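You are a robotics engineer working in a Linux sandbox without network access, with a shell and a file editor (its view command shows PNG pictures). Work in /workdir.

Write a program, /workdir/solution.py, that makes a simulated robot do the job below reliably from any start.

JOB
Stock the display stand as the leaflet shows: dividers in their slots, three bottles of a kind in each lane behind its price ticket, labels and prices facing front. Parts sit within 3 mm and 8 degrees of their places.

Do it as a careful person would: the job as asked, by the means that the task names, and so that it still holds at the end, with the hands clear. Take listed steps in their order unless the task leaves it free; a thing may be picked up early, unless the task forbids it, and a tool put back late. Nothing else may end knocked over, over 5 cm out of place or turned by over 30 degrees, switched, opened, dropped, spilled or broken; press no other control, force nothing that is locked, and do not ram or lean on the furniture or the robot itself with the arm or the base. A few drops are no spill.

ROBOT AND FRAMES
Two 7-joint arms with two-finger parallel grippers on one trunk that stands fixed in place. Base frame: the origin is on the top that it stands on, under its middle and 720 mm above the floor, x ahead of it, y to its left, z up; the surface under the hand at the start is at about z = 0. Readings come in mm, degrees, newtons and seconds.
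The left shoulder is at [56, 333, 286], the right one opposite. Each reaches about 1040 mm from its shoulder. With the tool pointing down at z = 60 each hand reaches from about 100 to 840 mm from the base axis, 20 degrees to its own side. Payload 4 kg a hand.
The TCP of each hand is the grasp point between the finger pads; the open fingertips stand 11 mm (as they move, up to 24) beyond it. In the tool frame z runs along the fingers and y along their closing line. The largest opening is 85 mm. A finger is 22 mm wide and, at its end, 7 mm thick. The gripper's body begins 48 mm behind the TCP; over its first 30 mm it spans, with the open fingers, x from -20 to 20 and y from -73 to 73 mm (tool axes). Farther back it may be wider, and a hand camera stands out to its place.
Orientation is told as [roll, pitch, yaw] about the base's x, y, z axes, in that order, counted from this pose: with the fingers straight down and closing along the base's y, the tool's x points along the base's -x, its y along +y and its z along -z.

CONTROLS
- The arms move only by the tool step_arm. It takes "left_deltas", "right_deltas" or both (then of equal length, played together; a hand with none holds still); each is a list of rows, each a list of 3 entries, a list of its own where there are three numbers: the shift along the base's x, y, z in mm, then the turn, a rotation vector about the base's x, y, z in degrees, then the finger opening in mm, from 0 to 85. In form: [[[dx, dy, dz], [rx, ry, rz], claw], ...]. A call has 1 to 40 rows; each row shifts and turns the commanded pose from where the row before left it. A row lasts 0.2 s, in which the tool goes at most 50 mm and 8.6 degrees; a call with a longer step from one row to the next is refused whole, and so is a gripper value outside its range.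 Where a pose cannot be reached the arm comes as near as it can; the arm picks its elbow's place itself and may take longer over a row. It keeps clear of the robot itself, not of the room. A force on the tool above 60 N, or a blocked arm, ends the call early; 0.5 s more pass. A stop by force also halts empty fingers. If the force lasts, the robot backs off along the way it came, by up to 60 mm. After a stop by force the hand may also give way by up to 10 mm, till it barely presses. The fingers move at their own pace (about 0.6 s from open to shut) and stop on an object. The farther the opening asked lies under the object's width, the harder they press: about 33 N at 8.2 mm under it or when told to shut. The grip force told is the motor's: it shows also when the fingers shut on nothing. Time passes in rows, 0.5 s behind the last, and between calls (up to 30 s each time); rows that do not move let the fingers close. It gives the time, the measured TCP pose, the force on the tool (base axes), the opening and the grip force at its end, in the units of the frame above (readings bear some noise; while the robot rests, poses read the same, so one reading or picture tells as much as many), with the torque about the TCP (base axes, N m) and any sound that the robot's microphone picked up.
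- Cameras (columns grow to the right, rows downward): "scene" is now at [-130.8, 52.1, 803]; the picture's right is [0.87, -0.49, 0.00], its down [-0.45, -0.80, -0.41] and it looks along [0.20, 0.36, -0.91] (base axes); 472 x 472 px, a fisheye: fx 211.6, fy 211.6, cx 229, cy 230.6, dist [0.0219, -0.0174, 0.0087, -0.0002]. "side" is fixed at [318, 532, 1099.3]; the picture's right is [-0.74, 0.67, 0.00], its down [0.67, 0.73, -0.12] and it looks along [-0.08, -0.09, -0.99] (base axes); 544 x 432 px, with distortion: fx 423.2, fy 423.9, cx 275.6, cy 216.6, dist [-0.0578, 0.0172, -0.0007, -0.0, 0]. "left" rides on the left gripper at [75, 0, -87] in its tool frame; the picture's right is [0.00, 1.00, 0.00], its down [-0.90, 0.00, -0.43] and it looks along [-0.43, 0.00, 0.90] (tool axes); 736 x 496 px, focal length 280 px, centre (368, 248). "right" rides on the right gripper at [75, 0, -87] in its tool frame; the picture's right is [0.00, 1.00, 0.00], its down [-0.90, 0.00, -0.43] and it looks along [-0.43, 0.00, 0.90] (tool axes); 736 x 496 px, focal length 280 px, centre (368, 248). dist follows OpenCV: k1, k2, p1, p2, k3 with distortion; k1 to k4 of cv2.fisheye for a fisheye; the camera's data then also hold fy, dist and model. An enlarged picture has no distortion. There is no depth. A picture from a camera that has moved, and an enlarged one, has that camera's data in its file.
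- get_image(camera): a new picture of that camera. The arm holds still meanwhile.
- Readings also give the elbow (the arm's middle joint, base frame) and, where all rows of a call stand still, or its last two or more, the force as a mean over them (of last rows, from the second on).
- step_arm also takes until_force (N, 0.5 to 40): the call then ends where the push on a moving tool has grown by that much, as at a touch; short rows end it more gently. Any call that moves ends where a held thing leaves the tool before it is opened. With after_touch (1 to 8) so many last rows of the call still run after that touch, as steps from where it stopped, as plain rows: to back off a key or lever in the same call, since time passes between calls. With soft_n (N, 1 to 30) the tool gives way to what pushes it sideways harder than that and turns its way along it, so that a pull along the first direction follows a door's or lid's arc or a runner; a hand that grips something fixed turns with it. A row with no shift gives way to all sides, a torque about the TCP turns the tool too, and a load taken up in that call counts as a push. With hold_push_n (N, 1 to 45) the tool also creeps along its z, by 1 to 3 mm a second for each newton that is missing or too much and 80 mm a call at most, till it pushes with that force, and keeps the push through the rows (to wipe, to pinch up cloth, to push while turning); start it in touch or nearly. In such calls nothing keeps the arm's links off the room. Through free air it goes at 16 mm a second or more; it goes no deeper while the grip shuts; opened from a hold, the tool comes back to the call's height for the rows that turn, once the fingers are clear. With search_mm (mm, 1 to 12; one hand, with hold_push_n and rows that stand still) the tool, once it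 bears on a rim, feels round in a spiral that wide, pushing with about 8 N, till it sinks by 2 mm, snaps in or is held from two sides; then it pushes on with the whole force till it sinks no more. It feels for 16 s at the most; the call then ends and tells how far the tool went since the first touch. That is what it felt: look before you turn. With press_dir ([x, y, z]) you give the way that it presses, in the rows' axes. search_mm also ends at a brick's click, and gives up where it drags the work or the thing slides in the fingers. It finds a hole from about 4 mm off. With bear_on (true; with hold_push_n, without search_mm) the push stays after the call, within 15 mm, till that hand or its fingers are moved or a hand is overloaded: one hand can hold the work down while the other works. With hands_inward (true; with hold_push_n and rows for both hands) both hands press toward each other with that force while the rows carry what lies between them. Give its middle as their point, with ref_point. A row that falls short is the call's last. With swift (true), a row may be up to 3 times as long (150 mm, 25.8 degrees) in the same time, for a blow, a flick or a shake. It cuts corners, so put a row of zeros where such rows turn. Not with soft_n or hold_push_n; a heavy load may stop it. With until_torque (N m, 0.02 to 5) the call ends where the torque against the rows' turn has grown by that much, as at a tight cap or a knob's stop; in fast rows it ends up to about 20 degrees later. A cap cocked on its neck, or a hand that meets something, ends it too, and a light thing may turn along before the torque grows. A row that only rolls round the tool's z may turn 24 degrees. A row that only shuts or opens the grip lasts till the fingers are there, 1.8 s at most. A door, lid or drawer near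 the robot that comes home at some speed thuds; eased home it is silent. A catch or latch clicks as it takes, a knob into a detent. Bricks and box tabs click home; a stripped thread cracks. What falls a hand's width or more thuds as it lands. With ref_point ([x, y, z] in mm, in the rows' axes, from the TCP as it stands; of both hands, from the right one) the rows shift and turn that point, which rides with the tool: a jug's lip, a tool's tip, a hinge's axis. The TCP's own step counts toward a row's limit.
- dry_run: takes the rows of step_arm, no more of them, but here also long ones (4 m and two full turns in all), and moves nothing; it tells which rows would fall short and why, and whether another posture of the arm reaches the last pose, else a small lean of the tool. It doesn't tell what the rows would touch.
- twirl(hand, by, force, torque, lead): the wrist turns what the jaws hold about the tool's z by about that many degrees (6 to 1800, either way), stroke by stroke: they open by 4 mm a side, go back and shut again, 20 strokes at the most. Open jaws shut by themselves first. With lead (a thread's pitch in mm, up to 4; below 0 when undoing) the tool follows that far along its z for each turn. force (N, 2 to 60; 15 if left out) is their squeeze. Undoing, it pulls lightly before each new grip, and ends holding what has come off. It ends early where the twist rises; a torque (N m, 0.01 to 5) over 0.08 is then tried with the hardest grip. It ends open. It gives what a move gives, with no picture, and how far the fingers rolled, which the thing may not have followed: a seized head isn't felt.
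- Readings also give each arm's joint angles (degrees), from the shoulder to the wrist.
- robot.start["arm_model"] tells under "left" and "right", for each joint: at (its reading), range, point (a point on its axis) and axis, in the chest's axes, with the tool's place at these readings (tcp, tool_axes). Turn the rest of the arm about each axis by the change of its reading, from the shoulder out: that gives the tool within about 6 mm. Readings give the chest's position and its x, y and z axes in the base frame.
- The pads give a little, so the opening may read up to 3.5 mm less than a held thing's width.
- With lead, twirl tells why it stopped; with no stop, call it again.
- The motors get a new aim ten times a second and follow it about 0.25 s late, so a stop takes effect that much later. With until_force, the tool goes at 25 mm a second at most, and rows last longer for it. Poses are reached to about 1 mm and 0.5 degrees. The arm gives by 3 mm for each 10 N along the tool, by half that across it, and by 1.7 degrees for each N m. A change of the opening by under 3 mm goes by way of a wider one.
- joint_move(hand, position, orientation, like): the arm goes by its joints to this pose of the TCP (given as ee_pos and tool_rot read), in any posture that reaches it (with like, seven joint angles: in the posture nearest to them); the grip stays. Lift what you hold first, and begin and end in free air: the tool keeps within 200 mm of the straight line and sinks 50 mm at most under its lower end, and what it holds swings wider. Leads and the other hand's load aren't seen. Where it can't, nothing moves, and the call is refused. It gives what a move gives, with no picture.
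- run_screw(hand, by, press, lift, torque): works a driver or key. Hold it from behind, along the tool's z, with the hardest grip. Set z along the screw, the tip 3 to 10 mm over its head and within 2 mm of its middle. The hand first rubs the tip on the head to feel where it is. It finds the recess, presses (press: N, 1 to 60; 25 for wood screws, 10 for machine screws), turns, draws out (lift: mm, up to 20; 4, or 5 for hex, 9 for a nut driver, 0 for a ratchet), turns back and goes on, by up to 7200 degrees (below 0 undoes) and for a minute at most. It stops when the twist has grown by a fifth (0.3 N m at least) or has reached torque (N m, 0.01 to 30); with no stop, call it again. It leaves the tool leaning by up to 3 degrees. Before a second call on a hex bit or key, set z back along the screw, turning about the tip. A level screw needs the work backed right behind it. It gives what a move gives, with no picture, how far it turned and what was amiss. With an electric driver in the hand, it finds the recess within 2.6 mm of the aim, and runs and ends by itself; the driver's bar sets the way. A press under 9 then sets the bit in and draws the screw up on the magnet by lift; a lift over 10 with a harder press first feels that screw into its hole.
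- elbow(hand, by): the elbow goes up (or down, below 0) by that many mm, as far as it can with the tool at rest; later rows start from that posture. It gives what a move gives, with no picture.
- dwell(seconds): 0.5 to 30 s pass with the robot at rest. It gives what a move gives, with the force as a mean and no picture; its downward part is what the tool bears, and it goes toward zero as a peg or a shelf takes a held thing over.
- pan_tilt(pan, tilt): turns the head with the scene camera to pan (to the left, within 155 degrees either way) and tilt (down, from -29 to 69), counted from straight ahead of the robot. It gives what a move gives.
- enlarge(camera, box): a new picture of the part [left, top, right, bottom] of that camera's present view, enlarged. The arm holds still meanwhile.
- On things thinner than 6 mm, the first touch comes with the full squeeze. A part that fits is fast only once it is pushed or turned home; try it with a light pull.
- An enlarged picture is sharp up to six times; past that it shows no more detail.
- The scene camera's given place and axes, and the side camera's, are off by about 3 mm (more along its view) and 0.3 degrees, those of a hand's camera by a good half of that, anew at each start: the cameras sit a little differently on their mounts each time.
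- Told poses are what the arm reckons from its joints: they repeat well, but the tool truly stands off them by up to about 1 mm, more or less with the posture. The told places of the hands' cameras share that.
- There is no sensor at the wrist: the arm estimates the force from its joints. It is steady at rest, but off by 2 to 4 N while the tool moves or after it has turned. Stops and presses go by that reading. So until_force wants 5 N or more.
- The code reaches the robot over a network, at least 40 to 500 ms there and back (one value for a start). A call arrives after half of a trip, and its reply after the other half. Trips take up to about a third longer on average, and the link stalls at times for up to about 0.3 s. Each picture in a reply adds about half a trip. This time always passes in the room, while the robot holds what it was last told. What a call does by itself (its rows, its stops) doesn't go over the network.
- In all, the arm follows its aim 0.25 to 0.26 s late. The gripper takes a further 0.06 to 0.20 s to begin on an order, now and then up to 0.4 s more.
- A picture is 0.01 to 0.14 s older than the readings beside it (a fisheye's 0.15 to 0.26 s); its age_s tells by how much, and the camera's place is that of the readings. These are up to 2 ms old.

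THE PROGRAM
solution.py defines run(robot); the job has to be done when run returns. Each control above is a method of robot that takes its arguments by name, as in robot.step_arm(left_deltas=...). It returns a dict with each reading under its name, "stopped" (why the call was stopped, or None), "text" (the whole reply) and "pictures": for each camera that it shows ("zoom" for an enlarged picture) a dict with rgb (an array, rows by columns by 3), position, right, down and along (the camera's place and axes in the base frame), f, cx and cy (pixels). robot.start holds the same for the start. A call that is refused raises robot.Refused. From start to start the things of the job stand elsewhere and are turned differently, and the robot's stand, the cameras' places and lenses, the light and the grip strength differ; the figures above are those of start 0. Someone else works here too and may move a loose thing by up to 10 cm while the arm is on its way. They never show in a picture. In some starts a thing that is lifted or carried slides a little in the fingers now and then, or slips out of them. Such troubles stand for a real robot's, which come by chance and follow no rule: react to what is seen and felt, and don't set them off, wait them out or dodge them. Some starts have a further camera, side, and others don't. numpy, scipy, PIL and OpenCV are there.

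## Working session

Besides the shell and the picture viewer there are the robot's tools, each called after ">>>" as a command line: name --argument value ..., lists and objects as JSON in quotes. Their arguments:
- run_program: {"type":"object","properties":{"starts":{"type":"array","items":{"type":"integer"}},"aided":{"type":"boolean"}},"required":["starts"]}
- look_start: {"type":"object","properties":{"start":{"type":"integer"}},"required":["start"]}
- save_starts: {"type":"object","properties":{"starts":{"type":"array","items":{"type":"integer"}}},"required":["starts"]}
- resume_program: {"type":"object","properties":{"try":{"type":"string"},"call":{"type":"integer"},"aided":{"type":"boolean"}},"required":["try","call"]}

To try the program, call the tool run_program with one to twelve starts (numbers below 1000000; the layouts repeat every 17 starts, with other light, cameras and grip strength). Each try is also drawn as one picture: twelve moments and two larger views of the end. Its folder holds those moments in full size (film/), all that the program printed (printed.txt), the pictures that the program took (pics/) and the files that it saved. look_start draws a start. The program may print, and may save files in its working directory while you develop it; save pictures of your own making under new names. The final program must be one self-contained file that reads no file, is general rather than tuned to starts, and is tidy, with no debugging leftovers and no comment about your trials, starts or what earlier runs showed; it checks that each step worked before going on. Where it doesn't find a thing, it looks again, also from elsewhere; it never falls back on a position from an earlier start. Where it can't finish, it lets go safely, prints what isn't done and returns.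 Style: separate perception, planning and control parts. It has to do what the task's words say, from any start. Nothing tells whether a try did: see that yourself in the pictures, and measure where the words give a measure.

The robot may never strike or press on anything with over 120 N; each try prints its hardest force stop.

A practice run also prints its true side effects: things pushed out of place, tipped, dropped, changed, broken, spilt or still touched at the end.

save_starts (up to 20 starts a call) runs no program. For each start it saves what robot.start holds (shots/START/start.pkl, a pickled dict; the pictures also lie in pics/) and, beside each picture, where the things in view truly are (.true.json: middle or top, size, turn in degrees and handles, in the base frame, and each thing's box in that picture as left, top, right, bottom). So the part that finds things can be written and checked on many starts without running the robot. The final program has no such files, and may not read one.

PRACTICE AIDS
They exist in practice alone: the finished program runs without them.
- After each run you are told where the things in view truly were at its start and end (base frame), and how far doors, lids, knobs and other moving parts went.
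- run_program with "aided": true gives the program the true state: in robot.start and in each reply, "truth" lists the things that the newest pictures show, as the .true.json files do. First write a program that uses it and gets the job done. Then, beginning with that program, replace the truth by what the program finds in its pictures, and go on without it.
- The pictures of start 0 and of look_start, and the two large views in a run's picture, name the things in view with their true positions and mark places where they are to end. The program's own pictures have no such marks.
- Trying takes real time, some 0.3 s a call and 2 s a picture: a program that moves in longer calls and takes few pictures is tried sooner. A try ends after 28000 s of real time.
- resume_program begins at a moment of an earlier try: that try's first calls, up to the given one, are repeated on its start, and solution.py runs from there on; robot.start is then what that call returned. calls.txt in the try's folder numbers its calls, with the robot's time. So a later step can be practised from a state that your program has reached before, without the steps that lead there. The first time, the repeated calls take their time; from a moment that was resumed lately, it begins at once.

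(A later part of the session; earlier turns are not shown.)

```bash
cd /workdir && cat src/00_head.py src/10_geometry.py src/12_solids.py src/14_gripper.py src/16_parts.py
```

```text
"""Stocks the supplement display stand: dividers, price tickets, then the bottles row by row.

Lengths are in mm and angles in degrees. Poses are 4 x 4 matrices in the robot's base frame.
The file has five parts: geometry, perception, planning, control and the job itself.
"""
import collections
import copy
import functools
import itertools
from dataclasses import dataclass, field

import cv2
import numpy as np
from scipy import ndimage, optimize
from scipy.spatial.transform import Rotation

# ======================================================================================
# Geometry: poses and the shapes of the things
# ======================================================================================

X, Y, Z = np.eye(3)
TOOL_DOWN = np.diag([-1.0, 1.0, -1.0, 1.0])


def shift(x=0.0, y=0.0, z=0.0):
    pose = np.eye(4)
    pose[:3, 3] = x, y, z
    return pose


def turn(rotation_vector):
    pose = np.eye(4)
    pose[:3, :3] = cv2.Rodrigues(np.radians(np.asarray(rotation_vector, float)))[0]
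    return pose


def upright(x, y, z, yaw):
    return shift(x, y, z) @ turn(Z * yaw)


def inverse(pose):
    return np.linalg.inv(pose)


def moved(pose, points):
    return np.asarray(points, float) @ pose[:3, :3].T + pose[:3, 3]


def moved_by_each(poses, points):
    return points @ poses[:, :3, :3].transpose(0, 2, 1) + poses[:, None, :3, 3]


def raised(pose, height):
    return shift(z=max(0.0, height - pose[2, 3])) @ pose


def turn_between(first, second):
    """Rotation vector, in base axes, that takes the first pose's axes to the second's."""
    return Rotation.from_matrix(second[:3, :3] @ first[:3, :3].T).as_rotvec(degrees=True)


def gap(first, second):
    return float(np.linalg.norm(first[:3, 3] - second[:3, 3]))


def unit(vectors):
    return vectors / (np.linalg.norm(vectors, axis=-1, keepdims=True) + 1e-12)


def dot(first, second):
    return (first * second).sum(-1)


def heading(vector):
    return np.degrees(np.arctan2(vector[..., 1], vector[..., 0]))


def angle_between(first, second):
    return np.degrees(np.arccos(np.clip(dot(unit(first), unit(second)), -1, 1)))


def angle_about(axis, first, second):
    """Signed angle from the first vector to the second, seen along a unit axis."""
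    along = dot(first, second) - dot(first, axis) * dot(second, axis)
    return np.degrees(np.arctan2(dot(np.cross(first, second), axis), along))


def grid(xs, ys, zs):
    return np.stack(np.meshgrid(xs, ys, zs, indexing="ij"), -1).reshape(-1, 3).astype(float)


def wrapped(angle, period=360):
    return (angle + period / 2) % period - period / 2


class Prism:
    """A convex solid: an anticlockwise outline in the xy plane of a pose, drawn out along its z."""

    def __init__(self, outline, low, high, pose=np.eye(4)):
        self.outline, self.low, self.high, self.pose = np.array(outline, float), low, high, pose
        sides = np.roll(self.outline, -1, axis=0) - self.outline
        normals = unit(np.column_stack([sides[:, 1], -sides[:, 0], np.zeros(len(sides))]))
        self.normals = np.vstack([normals, Z, -Z]) @ pose[:3, :3].T
        self.offsets = np.r_[dot(normals[:, :2], self.outline), high, -low] + self.normals @ pose[:3, 3]
        self.ends = [moved(pose, np.column_stack([self.outline, np.full(len(sides), z)])) for z in (low, high)]
        self.corners = np.vstack(self.ends)
        self.middle = self.corners.mean(0)
        self.radius = np.linalg.norm(self.corners - self.middle, axis=1).max()

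    def at(self, pose):
        return Prism(self.outline, self.low, self.high, pose @ self.pose)

    def distance(self, points):
        """A lower bound of the distance to the solid; below 0 inside it."""
        return (points @ self.normals.T - self.offsets).max(-1)

    def hides(self, eye, points, margin=0.0):
        """Whether the solid, grown by a margin, stands between the eye and each point."""
        room = self.offsets + margin - self.normals @ eye
        rate = (points - eye) @ self.normals.T + 1e-9
        enter = np.where(rate < 0, room / rate, 0).max(-1)
        leave = np.where(rate > 0, room / rate, 1).min(-1)
        return np.maximum(enter, 0) < np.minimum(leave, 1)

    def outline_points(self):
        return np.vstack([self.ends[0] + share * (self.ends[1] - self.ends[0]) for share in np.linspace(0, 1, 12)])

    def edge_points(self, spacing):
        """Points along all edges, and the edges' directions there."""
        lines = list(zip(*self.ends))
        for end in self.ends:
            lines += zip(end, np.roll(end, -1, axis=0))
        return points_along(lines, spacing)


def points_along(lines, spacing):
    points, directions = [], []
    for start, stop in np.asarray(lines, float):
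        count = int(np.linalg.norm(stop - start) / spacing + 1.37)
        points.append(start + np.outer((np.arange(count) + 0.5) / count, stop - start))
        directions.append(np.tile(unit(stop - start), (count, 1)))
    return np.vstack(points), np.vstack(directions)


def block(xs, ys, zs):
    return Prism([(xs[0], ys[0]), (xs[1], ys[0]), (xs[1], ys[1]), (xs[0], ys[1])], *zs)


def cylinder(radius, low, high):
    angles = np.linspace(0, 2 * np.pi, 20, endpoint=False)
    return Prism(radius * np.column_stack([np.cos(angles), np.sin(angles)]), low, high)


def along_x(outline_yz, xs):
    return Prism(outline_yz, *xs, turn(unit(X + Y + Z) * 120))


def along_y(outline_xz, ys):
    return Prism(outline_xz, -ys[1], -ys[0], turn(X * 90))


def bevelled(start, stop, low, high, bevel, at_start=True, at_stop=True):
    """The outline of a rectangle whose upper corners are cut off by a bevel (width, depth)."""
    width, depth = bevel
    last = [(stop, high - depth), (stop - width, high)] if at_stop else [(stop, high)]
    first = [(start + width, high), (start, high - depth)] if at_start else [(start, high)]
    return [(start, low), (stop, low)] + last + first


def hidden(solids, eye, points, margin=0.0):
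    """Whether any of the solids stands between the eye and each point."""
    result, rays = np.zeros(len(points), bool), unit(points - eye)
    for solid in solids:
        towards = solid.middle - eye
        near = towards @ towards - (rays @ towards) ** 2 < (solid.radius + 3) ** 2
        if near.any():
            result[near] |= solid.hides(eye, points[near], margin)
    return result


class Shape:
    """A rigid thing made of prisms, with the edges that a camera can see of it."""

    def __init__(self, solids, spacing=3.0, lowest_edge=-np.inf):
        self.solids = solids
        self.corners = np.vstack([solid.corners for solid in solids])
        edges = []
        for solid in solids:
            points, directions = solid.edge_points(spacing)
            free = points[:, 2] > lowest_edge
            for other in solids:
                free &= (other is solid) | (other.distance(points) > 0.2)
            edges.append(np.hstack([points, directions])[free])
        self._edges = np.vstack(edges)

    def edges(self, eye):
        """Rows of point and direction for the edges in sight of an eye, all in the thing's frame."""
        return self._edges[~hidden(self.solids, eye, self._edges[:, :3], -0.03)]

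    def at(self, pose):
        return [solid.at(pose) for solid in self.solids]

    def skin(self):
        """Points all over the thing."""
        return np.vstack([self.corners] + [solid.edge_points(15)[0] for solid in self.solids])

    def core(self):
        """Points well inside the thing."""
        return self.corners.min(0) + np.ptp(self.corners, axis=0) * grid(np.linspace(0.2, 0.8, 9), (0.2, 0.8), (0.2, 0.5, 0.8))


class BottleShape(Shape):
    """A round bottle: its edges are rings, and outlines that depend on where the eye is."""

    def __init__(self, radius, label, shoulder, cap_radius, cap):
        self.radius, self.label, self.cap_radius, self.cap, self.height = radius, label, cap_radius, cap, cap[1]
        super().__init__([cylinder(radius, 0, shoulder), cylinder(cap_radius, shoulder, self.height)], spacing=200)
        angles = np.linspace(0, 2 * np.pi, 90, endpoint=False)
        outward = np.column_stack([np.cos(angles), np.sin(angles), 0 * angles])
        rings = [(cap_radius, self.height), (radius, label[0]), (radius, label[1])]
        self._edges = np.vstack([np.hstack([r * outward + z * Z, np.cross(Z, outward)]) for r, z in rings])

    def edges(self, eye):
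        edges, lines = [super().edges(eye)], []
        for radius, heights in ((self.radius, self.label), (self.cap_radius, self.cap)):
            if np.hypot(*eye[:2]) > radius + 3:
                aside = np.degrees(np.arccos(radius / np.hypot(*eye[:2])))
                ends = [(radius, 0, z) for z in heights]
                lines += [moved(turn(Z * (heading(eye) + angle)), ends) for angle in (-aside, aside)]
        if lines:
            edges.append(np.hstack(points_along(lines, 1.5)))
        return np.vstack(edges)


class PlateShape(Shape):
    """A thin plate standing in its xz plane. Its edges are rounded, so only its outline is sharp."""

    def __init__(self, length, thickness, height, rounding):
        self.length, self.thickness, self.height = length, thickness, height
        outline = bevelled(-thickness / 2, thickness / 2, 0, height, (rounding, rounding))
        super().__init__([along_x(outline, (-length / 2, length / 2))], spacing=1.0)

    def edges(self, eye):
        edges = super().edges(eye)
        return edges[self.solids[0].distance(edges[:, :3] + 0.2 * unit(edges[:, :3] - eye)) > 0]


CAMERA = np.array([75.0, 0.0, -87.0])
WIDE_OPEN = 85.0


def fingertip(opening):
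    """How far the fingertips stand beyond the TCP: the fingers swing forward as they shut."""
    return np.sqrt(57.5**2 - (opening / 2 - 5.7) ** 2) - 33.1


def gripper_solids(opening):
    """The palm, finger links and fingers in the tool frame."""
    half, tip = opening / 2, fingertip(opening)
    knuckle = -63.5 - 24 * opening / 85
    finger = [(half, tip), (half, tip - 38), (half + 16, tip - 38), (half + 13, tip - 14), (half + 7.5, tip)]
    links = np.float32([(half + 3, tip - 38), (half + 16, tip - 38), (half + 31, tip - 48), (half + 2, tip - 48),
                        (8, -75), (62 + opening / 14, knuckle + 3), (62 + opening / 14, knuckle - 6), (30, -92)])
    side = [along_x(finger, (-11, 11)), along_x(cv2.convexHull(links)[:, 0], (-18, 18))]
    return [block((-31, 31), (-42, 42), (-92, -64))] + side + [solid.at(turn(Z * 180)) for solid in side]


# The stand's frame: x to the right and y to the back as a customer sees it, z up from the table.
# A part's frame has its origin under its middle, and the stand's axes once it is in its place.
STAND_FLOOR = 14.0
STAND_MIDDLE = 3.5
SLOTS = (-102.0, -34.0, 34.0, 102.0)
LANES = (-68.0, 0.0, 68.0)
CHANNEL = -95.95
HOLDER_FLOOR = 8.0


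def stand_shape():
    def between(centres, half_gap, top):
        xs = [-116] + [x + side * half_gap for x in centres for side in (-1, 1)] + [116]
        return [bevelled(a, b, STAND_FLOOR, top, (1.5, 1.5), a > -116, b < 116) for a, b in zip(xs[::2], xs[1::2])]

    across = (-116, 116)
    solids = [block(across, (-101.5, 101.5), (0, STAND_FLOOR)), block(across, (98.7, 101.5), (STAND_FLOOR, 74)),
              along_x(bevelled(-101.5, -97.5, STAND_FLOOR, 23.2, (1.5, 1.5), at_start=False), across),
              along_x(bevelled(-94.4, -91.7, STAND_FLOOR, 23.2, (1.25, 1.5), at_stop=False), across)]
    solids += [along_y(outline, ys) for outline in between(SLOTS, 2.4, 32.2) for ys in ((-91.7, -82.8), (89.4, 98.7))]
    solids += [along_y(outline, (-97.5, -94.4)) for outline in between(LANES, 30.75, 23.2)]
    return Shape(solids, spacing=2.0, lowest_edge=0.5)


STAND = stand_shape()


DIVIDER = PlateShape(189.0, 4.0, 44.0, 0.6)
TICKET = PlateShape(60.0, 2.2, 42.0, 0.3)


# A paint is a list of the colours that a surface shows in light and in shade, as shares of white.
WHITE = ((1.0, 1.0, 1.0), (1.25, 1.25, 1.25))
ORANGE = ((0.85, 0.53, 0.28), (0.98, 0.74, 0.58), (0.5, 0.35, 0.17))
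SLATE = ((0.12, 0.13, 0.13), (0.2, 0.22, 0.24), (0.33, 0.37, 0.43))
YELLOW = ((0.5, 0.5, 0.12), (1.0, 0.98, 0.25))
RED = ((0.3, 0.17, 0.12), (0.58, 0.3, 0.23))
PURPLE = ((0.23, 0.16, 0.26), (0.45, 0.3, 0.58))
TEAL = ((0.17, 0.26, 0.25), (0.17, 0.35, 0.36), (0.2, 0.55, 0.58))
WOOD = ((0.63, 0.5, 0.37), (0.42, 0.32, 0.23))
SILVER = ((0.4, 0.45, 0.44), (0.8, 0.82, 0.82))


@dataclass(eq=False)
class Product:
    """A kind of bottle. The print on its label is a list of patches: from and to in degrees round
    the bottle from its front, from and to in height, and how much lighter than the label's ground."""
    name: str
    bottle: BottleShape
    pitch: float
    ticket_paint: tuple
    cap_paint: tuple
    label_paint: tuple
    print: list


IRON = Product("iron", BottleShape(26.0, (3.2, 77.0), 83, 23.0, (90, 113.0)), 53.7, RED, WHITE, RED, [
    (-27.5, 27.5, 49.5, 71.8, 1), (-16, 16, 54, 64, 0.7), (-27, 27, 37.3, 44.5, 0.55), (-45, 45, 26, 33.3, 0.5),
    (-27.5, 27.5, 18, 22, 0.25), (-32, 32, 6.8, 11.7, 0.45), (-63.5, -56, 0, 80, 0.4), (56, 63.5, 0, 80, 0.4),
    (-176, -69, 18, 46.5, 0.08), (84, 176, 7, 46.5, 0.08), (-177, -117.5, 6.5, 16.5, 1), (-174, -121, 9.5, 13.7, 0.7),
    (133.5, 178.5, 6.5, 27.5, 1), (137, 175, 11, 25.8, 0.65)])
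LUTEIN = Product("lutein", BottleShape(25.5, (5.6, 68.1), 74, 20.6, (84, 101.0)), 52.7, PURPLE, ORANGE, SILVER, [
    (-29, 30, 53.3, 63, -0.75), (-42, 42, 43.3, 49.5, -0.35), (-39, 40, 36.4, 38.7, -0.8), (-32, 33, 33.2, 35.2, -0.8),
    (-25, 26, 30, 31.7, -0.8), (-18, 19, 26.8, 28.3, -0.8), (-11, 12, 23.7, 25, -0.8), (-24, 24, 16, 19.8, -0.2),
    (-27, 28, 8.8, 13, -0.45), (-176, -138, 30.5, 58.5, -0.13), (-133, -74, 31, 58.5, -0.15), (85, 127, 21, 58.5, -0.13),
    (134, 176, 42, 58.5, -0.13), (-177, -118, 20.5, 28.5, 0.2), (-174, -120, 22.7, 26.6, -0.35),
    (133.5, 178.5, 20.5, 40.3, 0.25), (137, 175, 25, 38.7, -0.45)])
FISH_OIL = Product("fish oil", BottleShape(27.3, (9.1, 58.7), 66, 19.7, (80, 94.0)), 56.6, TEAL, WHITE, TEAL, [
    (-39, 39, 47, 53, 0.45), (-40, 40, 35.5, 42, 0.5), (-25, 28, 20.3, 24, 0.25),
    *[(middle - 8.5, middle + 8.5, 26.7, 31.3, 0.7) for middle in (-41, -20.5, 0, 20.5, 41)],
    (-176, -72, 22, 53.5, -0.06), (85, 176, 16, 53.5, -0.06), (-25, 26, 12, 16, -0.1),
    (-176.5, -118, 14, 20.5, 1), (-174, -120, 15.3, 19.3, 0.65), (133.5, 178.5, 14, 34.7, 1), (137, 175, 18.6, 33, 0.45)])
PRODUCTS = (IRON, LUTEIN, FISH_OIL)


@dataclass(eq=False)
class Part:
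    """A divider, ticket or bottle, or the place of one."""
    shape: Shape
    product: Product
    pose: np.ndarray

    @property
    def is_bottle(self):
        return isinstance(self.shape, BottleShape)

    @property
    def name(self):
        return f"{self.product.name} {'bottle' if self.is_bottle else 'ticket'}" if self.product else "divider"

    @property
    def middle(self):
        return moved(self.pose, Z * self.shape.height / 2)

    @property
    def solids(self):
        return self.shape.at(self.pose)

    @property
    def tilt(self):
        return angle_between(self.pose[:3, 2], Z)

    @property
    def stands(self):
        return self.tilt < 2.5

    @property
    def twins(self):
        """The upright poses in which the part looks the same."""
        return [self.pose, self.pose @ turn(Z * 180)] if self.shape is DIVIDER else [self.pose]

    def at(self, pose):
        return Part(self.shape, self.product, pose)

    def flipped(self, axis):
        """The part's pose after half a turn about one of its axes through its middle."""
        return self.pose @ shift(z=self.shape.height / 2) @ turn(axis * 180) @ shift(z=-self.shape.height / 2)

    def is_like(self, other):
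        return self.shape is other.shape and self.product is other.product

    def overlaps(self, other):
        points = moved(inverse(other.pose) @ self.pose, self.shape.core)
        return min(solid.distance(points).min() for solid in other.shape.solids) < (0 if other.is_bottle else 5)

    def miss(self, place):
        """How many mm and degrees the part is off a place."""
        angle = min(np.linalg.norm(turn_between(self.pose, pose)) for pose in place.twins)
        return np.linalg.norm(self.middle - place.middle), angle


def leaflet_places(products):
    """The parts' places in the stand's frame, in the leaflet's order, for the lanes' products."""
    lanes = list(zip(LANES, products))
    return ([Part(DIVIDER, None, upright(x, STAND_MIDDLE, STAND_FLOOR, 90)) for x in SLOTS]
            + [Part(TICKET, product, shift(x, CHANNEL, STAND_FLOOR)) for x, product in lanes]
            + [Part(product.bottle, product, shift(x, STAND_MIDDLE + row * product.pitch, STAND_FLOOR))
               for row in (1, 0, -1) for x, product in lanes])
```

```bash
cd /workdir && cat src/20_view.py src/22_label.py src/24_spot.py
```

```text
# ======================================================================================
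# Perception: finding the things in pictures and measuring their poses
# ======================================================================================

@dataclass
class Calibration:
    """A hand camera's offset on its mount, in tool axes, and the colour that it gives to white."""
    mount: np.ndarray
    white: np.ndarray


def tones(shares):
    """Lightness, redness and blueness of colours given as shares of white."""
    return np.log(np.maximum(shares, 0) + 0.04) @ np.float32([[1 / 3, 1, 0], [1 / 3, -1, -1], [1 / 3, 0, 1]])


def likeness(seen, paint):
    """How well tones match a paint, from 0 to 1. Strong and dark colours vary more than pale ones."""
    best = 0
    for tone in tones(np.float32(paint)):
        hue_range = 0.05 + 0.25 * np.hypot(*tone[1:]) + 0.02 * tone[0] ** 2
        miss = (seen - tone) / np.float32([0.22 - 0.1 * tone[0], hue_range, hue_range])
        best = np.maximum(best, np.exp(-0.5 * dot(miss, miss)))
    return best


def shaded(paint):
    """A paint as it may also look in deep shade."""
    return np.vstack([np.multiply(paint, light) for light in (1, 0.6, 0.3) if light > 0.5 or np.max(paint) < 0.5])


class View:
    """A picture from a hand camera, with the camera's pose and the hand that stands in its way."""

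    def __init__(self, picture, tool, opening, calibration):
        self.rgb = picture["rgb"].astype(np.float32)
        self.size = np.array(self.rgb.shape[1::-1])
        self.focal, self.centre = picture["f"], np.array([picture["cx"], picture["cy"]]) - 0.5
        self.told = shift(*picture["position"])
        self.told[:3, :3] = np.column_stack([picture["right"], picture["down"], picture["along"]])
        self.tool, self.opening = tool, opening
        self.hand = [solid.at(tool) for solid in gripper_solids(opening)]
        self.calibrate(calibration)

    def calibrate(self, calibration):
        self.pose = self.tool @ calibration.mount @ inverse(self.tool) @ self.told
        self.eye, self.white = self.pose[:3, 3], np.float32(calibration.white)

    def carried(self, motion):
        """The same picture, as if the whole hand had stood elsewhere by a small motion."""
        view = copy.copy(self)
        view.pose, view.eye = motion @ self.pose, moved(motion, self.eye)
        view.hand = [solid.at(motion) for solid in self.hand]
        return view

    def project(self, points):
        local = (points - self.eye) @ self.pose[:3, :3]
        return self.centre + self.focal * local[..., :2] / np.maximum(local[..., 2:], 1.0)

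    def colours_at(self, pixels):
        flat = pixels.reshape(-1, pixels.shape[-2], 2).astype(np.float32)
        colours = cv2.remap(self.rgb, flat, None, cv2.INTER_CUBIC, borderMode=cv2.BORDER_REPLICATE)
        return colours.reshape(*pixels.shape[:-1], 3)

    def colours(self, points):
        return self.colours_at(self.project(points))

    def tones(self, points=None):
        """The tones at some points, or those of the whole picture."""
        return tones((cv2.GaussianBlur(self.rgb, (3, 3), 0.7) if points is None else self.colours(points)) / self.white)

    def look_up(self, chart, points):
        """What a chart of the picture's size holds at each point; 0 outside of it."""
        pixels = self.project(points.reshape(-1, 3)).astype(np.float32)
        values = [cv2.remap(chart, pixels[None, first:first + 30000], None, cv2.INTER_NEAREST)[0]
                  for first in range(0, len(pixels), 30000)]
        return np.concatenate(values).reshape(points.shape[:-1] + chart.shape[2:])

    def covered(self, solids, border=2):
        """A chart of the pixels on which some solids are seen."""
        chart = np.zeros(self.rgb.shape[:2], np.uint8)
        for solid in solids:
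            points = solid.outline_points[(solid.outline_points - self.eye) @ self.pose[:3, 2] > 8]
            if len(points):
                cv2.fillConvexPoly(chart, cv2.convexHull(self.project(points).astype(np.int32)), 1)
        return cv2.dilate(chart, np.ones((2 * border + 1,) * 2)) > 0

    def shows(self, points, others=(), border=3):
        pixels = self.project(points)
        shown = ((pixels > border) & (pixels < self.size - 1 - border)).all(-1)
        shown[shown] = ~hidden([*self.hand, *others], self.eye, points[shown], 1.5)
        return shown


class EdgeMatch:
    """The edges of a shape at a supposed pose, and the contrast across each of them in one picture."""

    STEP = 0.5

    def __init__(self, view, shape, pose, others, window, most=1500):
        edges = shape.edges(moved(inverse(pose), view.eye))
        edges = edges[view.shows(moved(pose, edges[:, :3]), others)]
        edges = edges[np.linspace(0, len(edges) - 1, min(len(edges), most)).astype(int)]
        self.view, self.points, self.count = view, edges[:, :3], len(edges)
        self.scale = view.focal / np.linalg.norm(moved(pose, self.points) - view.eye, axis=1)
        self.pixels = view.project(moved(pose, self.points))
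        tangents = view.project(moved(pose, self.points + 0.1 * edges[:, 3:])) - self.pixels
        self.lengths = np.minimum(np.linalg.norm(tangents, axis=1) / (0.1 * self.scale), 1)
        self.normals = unit(tangents) @ [[0, 1], [-1, 0]]
        self.steps = int(max(window * self.scale.max(initial=0), 2) / self.STEP) + 2
        self.contrast = np.zeros((self.count, 2 * self.steps + 1))
        if self.count:
            offsets = np.arange(-self.steps - 1, self.steps + 2) * self.STEP
            lines = self.pixels[:, None] + offsets[:, None] * self.normals[:, None]
            colours = np.mean([view.colours_at(lines + k * unit(tangents)[:, None]) for k in range(-2, 3)], axis=0)
            self.contrast = np.linalg.norm(colours[:, 2:] - colours[:, :-2], axis=-1)

    def offsets(self, pose):
        """How many pixels each edge moves across itself when the shape takes another pose."""
        return dot(self.view.project(moved(pose, self.points)) - self.pixels, self.normals)

    def appeal(self, blur):
        """How much like an edge the picture is at each step across each edge, widened by blur mm."""
        excess = np.maximum(self.contrast - 2, 0)
        appeal = self.lengths[:, None] * excess / (excess + 15)
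        width = blur * self.scale.mean() / self.STEP
        appeal = ndimage.maximum_filter1d(appeal, 2 * int(width / 2) + 1, axis=1)
        return ndimage.gaussian_filter1d(appeal, width / 2 + 0.01, axis=1)

    def nearest(self, window):
        """The offset of the likeliest picture edge within window mm of each edge, and its weight."""
        before, here, after = self.contrast[:, :-2], self.contrast[:, 1:-1], self.contrast[:, 2:]
        offsets = np.arange(1 - self.steps, self.steps) * self.STEP
        nearness = np.maximum(1 - (offsets / np.maximum(window * self.scale, 1.6)[:, None]) ** 2, 0)
        merit = ((here >= before) & (here > after)) * np.sqrt(here) * nearness
        best = np.arange(self.count), merit.argmax(1)
        peak = 0.5 * (after - before)[best] / np.maximum((2 * here - before - after)[best], 1e-6)
        weights = (merit[best] > 0) * np.clip((here[best] - 3) / 8, 0, 1) * self.lengths
        return offsets[best[1]] + np.clip(peak, -1, 1) * self.STEP, weights


class EdgeFit:
    """Fits the numbers that place a shape, so that its edges lie on those of some pictures.

    place(numbers) gives the shape's pose for each view; spread is how far each number may be from 0.
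    """

    def __init__(self, shape, views, place, spread, others=()):
        self.shape, self.views, self.place, self.others = shape, views, place, others
        self.spread = np.array(spread, float)
        self.numbers = np.zeros(len(spread))
        self.support, self.count = 0.0, 0

    def _match(self, window, most=1500):
        """The matches, and how many pixels their edges move for each unit of each number."""
        matches = [EdgeMatch(view, self.shape, pose, self.others, window, most)
                   for view, pose in zip(self.views, self.place(self.numbers))]
        nudged = [self.place(self.numbers + nudge) for nudge in 0.001 * np.eye(len(self.numbers))]
        rates = [np.array([match.offsets(poses[i]) for poses in nudged]).T / 0.001 for i, match in enumerate(matches)]
        return matches, rates

    def search(self, window, tries=1500):
        """Tries many numbers at once, and narrows in on those that put the most edges on contrast."""
        matches = [pair for pair in zip(*self._match(window, 400)) if pair[0].count]
        if not matches:
            return self
        random = np.random.default_rng(0)
        millimetres = np.vstack([rates / match.scale[:, None] for match, rates in matches])
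        stiffness = millimetres.T @ millimetres / len(millimetres)
        trials = random.normal(size=(tries, len(self.spread))) * self.spread
        for blur in np.geomspace(window / 8, 0.12, 7):
            scores = -0.002 * (((self.numbers + trials) / self.spread) ** 2).sum(1) * len(millimetres)
            for match, rates in matches:
                steps = np.clip(np.rint(trials @ rates.T / match.STEP).astype(int) + match.steps, 0, 2 * match.steps)
                scores += match.appeal(blur)[np.arange(match.count), steps].sum(1)
            best = trials[np.argsort(-scores)[:30]]
            scatter = np.linalg.inv(stiffness / (0.7 * blur) ** 2 + np.diag(4 / self.spread**2))
            trials = np.vstack([best, best.repeat(20, 0) + random.multivariate_normal(0 * self.spread, scatter, 600)])
        self.numbers = self.numbers + best[0]
        return self

    def refine(self, windows=(1.0, 0.6, 0.5)):
        """Least squares on the nearest edges. Afterwards support is the share of edges that were met."""
        for window in windows:
            matches, rates = self._match(window)
            rates = np.vstack(rates)
            misses, weights = np.hstack([match.nearest(window) for match in matches])
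            slack = np.maximum(0.35 * window * np.hstack([match.scale for match in matches]), 0.6)
            step = np.zeros(len(self.numbers))
            for _ in range(4):
                trust = 0.5 * weights / (1 + ((misses - rates @ step) / slack) ** 2) ** 2
                certainty = rates.T @ (rates * trust[:, None]) + np.diag(self.spread**-2)
                step = np.linalg.solve(certainty, rates.T @ (trust * misses) - self.numbers / self.spread**2)
            self.numbers = self.numbers + step
        self.count = sum(match.lengths.sum() for match in matches)
        self.support = weights[abs(misses - rates @ step) < 1.5 * slack].sum() / max(self.count, 10)
        self.doubt = np.sqrt(np.diag(np.linalg.inv(certainty)))
        return self

    @property
    def pose(self):
        return self.place(self.numbers)[0]


def nudge(numbers):
    return shift(*numbers[:3]) @ turn(numbers[3:])


def fit_pose(shape, views, guess, spread, window, others=()):
    """Fits a pose near a guess; spread holds three shifts and three turns in the thing's own axes."""
    def place(numbers):
        return [guess @ nudge(numbers)] * len(views)
    return EdgeFit(shape, views, place, spread, others).search(window).refine()


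def find_mount(views, stand):
    """The camera's offset on its mount, from views of the stand with the hand turned differently.

    Returns the offset in tool axes and the disagreement, in mm, that is left between the views.
    """
    seen = [fit_pose(STAND, [view], stand, (3.5, 3.5, 3.5, 0.25, 0.25, 0.6), 12).pose for view in views]
    seen = [fit_pose(STAND, [view], pose, (1, 1, 1, 0.2, 0.2, 0.2), 4).pose for view, pose in zip(views, seen)]
    in_camera = [view.told @ inverse(view.pose) @ pose for view, pose in zip(views, seen)]
    marks = np.array([(x, y, 30) for x in (-116, 116) for y in (-100, 100)])
    spread = np.array([2.5, 2.5, 4, 0.2, 0.2, 0.2, 10, 10, 0.2, 0.1, 0.1, 5])

    def mount(numbers):
        return shift(*CAMERA) @ nudge(numbers[:6]) @ shift(*-CAMERA)

    def errors(numbers):
        expected = moved(stand @ nudge(numbers[6:]), marks)
        return np.ravel([moved(view.tool @ mount(numbers) @ inverse(view.tool) @ pose, marks) - expected
                         for view, pose in zip(views, in_camera)])

    numbers = optimize.least_squares(lambda n: np.r_[errors(n) / 0.3, n / spread], np.zeros(12)).x
    return mount(numbers), abs(errors(numbers)).max()


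def label_print(product, angles, heights):
    """The label's print, unrolled, with a row for each height and a column for each angle."""
    def share(values, start, stop):
        return np.clip(np.minimum(values - start, stop - values) / (values[1] - values[0]) + 0.5, 0, 1)

    picture = np.zeros((len(heights), len(angles)))
    for left, right, low, high, lightness in product.print:
        picture += np.outer(share(heights, low, high), share(angles, left, right)) * (lightness - picture)
    return picture


def read_label(bottle, views, others=(), within=180):
    """How far the label is turned from the front of the bottle's pose, and how clear that is (0 to 1)."""
    angles = np.arange(-180.0, 180, 2)
    heights = np.arange(bottle.shape.label[0] + 4, bottle.shape.label[1] - 4, 1.5)
    around, up = np.meshgrid(np.radians(angles), heights)
    outward = np.stack([np.sin(around), -np.cos(around), 0 * up], -1)
    points = moved(bottle.pose, bottle.shape.radius * outward + up[..., None] * Z)
    printed, evidence = label_print(bottle.product, angles, heights), np.zeros(len(angles))
    for view in views:
        sight = moved(inverse(bottle.pose), view.eye) - moved(inverse(bottle.pose), points)
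        seen = dot(outward, unit(sight * [1, 1, 0])) > 0.35
        seen[seen] = view.shows(points[seen], others)
        if seen.sum() < 300:
            continue
        scale = view.focal / np.linalg.norm(sight[seen], axis=1).mean()
        facing = dot(outward, unit(sight))[seen]
        blurred = ndimage.gaussian_filter(printed, (0.55 / (scale * facing.mean()), 0.9 / scale + 0.5), mode=("nearest", "wrap"))
        rows, columns = np.nonzero(seen)
        turned = blurred[rows[:, None], (columns[:, None] - (angles // 2).astype(int)) % len(angles)]
        lightness = np.log(ndimage.gaussian_filter(view.colours(points) @ [0.45, 0.4, 0.15], 0.6)[seen].clip(0) + 25)
        shading = np.column_stack([wave(k * around[seen]) for k in (1, 2) for wave in (np.sin, np.cos)]
                                  + [(up[seen] / 50) ** k for k in range(3)])
        basis = np.linalg.qr(shading * facing[:, None])[0]
        signals = np.column_stack([lightness, turned]) * facing[:, None]
        signals = unit((signals - basis @ (basis.T @ signals)).T)
        likeness = np.clip(signals[1:] @ signals[0], 0, 0.97)
        evidence -= np.sqrt(min(facing.sum() * scale**2, 1500)) * np.log(1 - likeness**2)
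    best = np.argmax(evidence * (abs(angles) <= within))
    before, here, after = evidence[[best - 1, best, (best + 1) % len(angles)]]
    rival = evidence[abs(wrapped(angles - angles[best])) > 20].max()
    angle = angles[best] + np.clip((after - before) / max(2 * here - before - after, 1e-9), -1, 1)
    return angle, max(0.0, (here - rival) / (here + 5))


WORK_AREA = ((20, 660), (-800, 900))


class Face:
    """A flat patch of paint by which a thing is spotted, in the xy plane of a pose.

    Its form is a "rectangle", a "disc", or a "band", of which only the two sides along x count.
    """

    def __init__(self, paint, pose, size, form="rectangle"):
        self.paint, self.pose, self.half = paint, pose, np.array([*size, 0]) / 2
        angles = np.linspace(0, 2 * np.pi, 12, endpoint=False)
        ring, sides = np.column_stack([np.cos(angles), np.sin(angles), 0 * angles]), grid(np.linspace(-0.9, 0.9, 6), (-1, 1), [0])
        rim, self.outward = {"rectangle": (np.clip(1.5 * ring, -1, 1), np.rint(0.9 * ring)),
                             "disc": (ring, ring), "band": (sides, sides * Y)}[form]
        self.rim = self.half * rim

    def probes(self, margin):
        """Points just inside the rim, and their partners just outside."""
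        inner = self.rim - min(margin, self.half[1]) * self.outward
        return moved(self.pose, np.vstack([inner, self.rim + margin * self.outward]))


class Spotter:
    """Finds poses at which a thing's faces show their paint, and end, where they should in all views."""

    def __init__(self, views, known=()):
        self.views = views
        self.tones = [view.tones() for view in views]
        self.open = [~view.covered(view.hand, 6) & ~view.covered(known, 1) for view in views]
        self.random = np.random.default_rng(0)

    def spot(self, faces, postures, freedom, area=WORK_AREA):
        """The best poses and their scores from 0 to 1, best first.

        postures are poses of the thing above the origin; freedom scales its shifts and turns in base axes.
        """
        charts = [[np.dstack([(1 + likeness(seen, face.paint)) * free, seen]) for seen, free in zip(self.tones, self.open)]
                  for face in faces]
        poses = np.vstack([self._seeds(faces[0], charts[0], posture, area, 30000 // len(postures)) for posture in postures])
        poses, scores = self._thinned(poses, self._scores(faces, charts, poses, 6))
        size = faces[0].half.max()
        for step in np.geomspace(0.25 * size, 1, 8 * np.count_nonzero(freedom)):
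            trials = self._varied(poses, faces[0], step * np.multiply(freedom, [1, 1, 1] + 3 * [50 / size]))
            scores = self._scores(faces, charts, trials.reshape(-1, 4, 4), min(2 + step, 8)).reshape(len(poses), -1)
            poses, scores = self._thinned(trials[np.arange(len(poses)), scores.argmax(1)], scores.max(1))
        return list(zip(poses, scores))

    @staticmethod
    def _thinned(poses, scores):
        """The best poses in order, but only a few in each small square of the table."""
        kept, counts = [], collections.Counter()
        for index in np.argsort(-scores):
            square = poses[index, 0, 3] // 12, poses[index, 1, 3] // 12
            counts[square] += 1
            if counts[square] <= 3 and len(kept) < 400:
                kept.append(index)
        return poses[kept], scores[kept]

    def _seeds(self, face, charts, posture, area, count):
        """Poses, turned at random, that put the face's middle where many views show its paint."""
        middle = (posture @ face.pose)[:3, 3]
        points = grid(np.arange(*area[0], 5), np.arange(*area[1], 5), [middle[2]])
        values = np.array([view.look_up(chart, points)[:, 0] for view, chart in zip(self.views, charts)])
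        votes = (np.maximum(values - 1, 0).sum(0) / ((values > 0).sum(0) + 1.5)) ** 4 + 1e-12
        poses = np.tile(np.eye(4), (count, 1, 1))
        poses[:, :3, :3] = Rotation.from_rotvec(np.outer(self.random.uniform(0, 2 * np.pi, count), Z)).as_matrix()
        poses[:, :3, 3] = self.random.choice(points, count, p=votes / votes.sum())
        return poses @ shift(*-middle) @ posture

    def _varied(self, poses, face, spread, count=5):
        """For each pose, itself and some others that are shifted and turned about the face's middle."""
        changes = self.random.normal(size=(len(poses), count, 6)) * self.random.random((len(poses), count, 6)) * spread
        changes[:, 0] = 0
        turns = Rotation.from_rotvec(changes[..., 3:].reshape(-1, 3), degrees=True).as_matrix()
        trials = (poses @ face.pose)[:, None].repeat(count, 1)
        trials[..., :3, :3] = turns.reshape(-1, count, 3, 3) @ trials[..., :3, :3]
        trials[..., :3, 3] += changes[..., :3]
        return trials @ inverse(face.pose)

    def _scores(self, faces, charts, poses, margin):
        scores = []
        for face, face_charts in zip(faces, charts):
            points = moved_by_each(poses, face.probes(margin))
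            placed, merit, weight = poses @ face.pose, 0, 3
            for view, chart in zip(self.views, face_charts):
                inner, outer = np.split(view.look_up(chart, points), 2, axis=1)
                seen = (inner[..., 0] > 0) & (outer[..., 0] > 0)
                contrast = (inner - outer) ** 2 @ np.float32([0, 15, 60, 60])
                facing = abs(dot(placed[:, :3, 2], unit(view.eye - placed[:, :3, 3])))
                merit = merit + facing * (seen * (inner[..., 0] - 1) * (contrast + 0.1) / (contrast + 1)).sum(1)
                weight = weight + facing * seen.sum(1)
            scores.append(merit / weight)
        return np.prod(scores, axis=0) ** (1 / len(faces))
```

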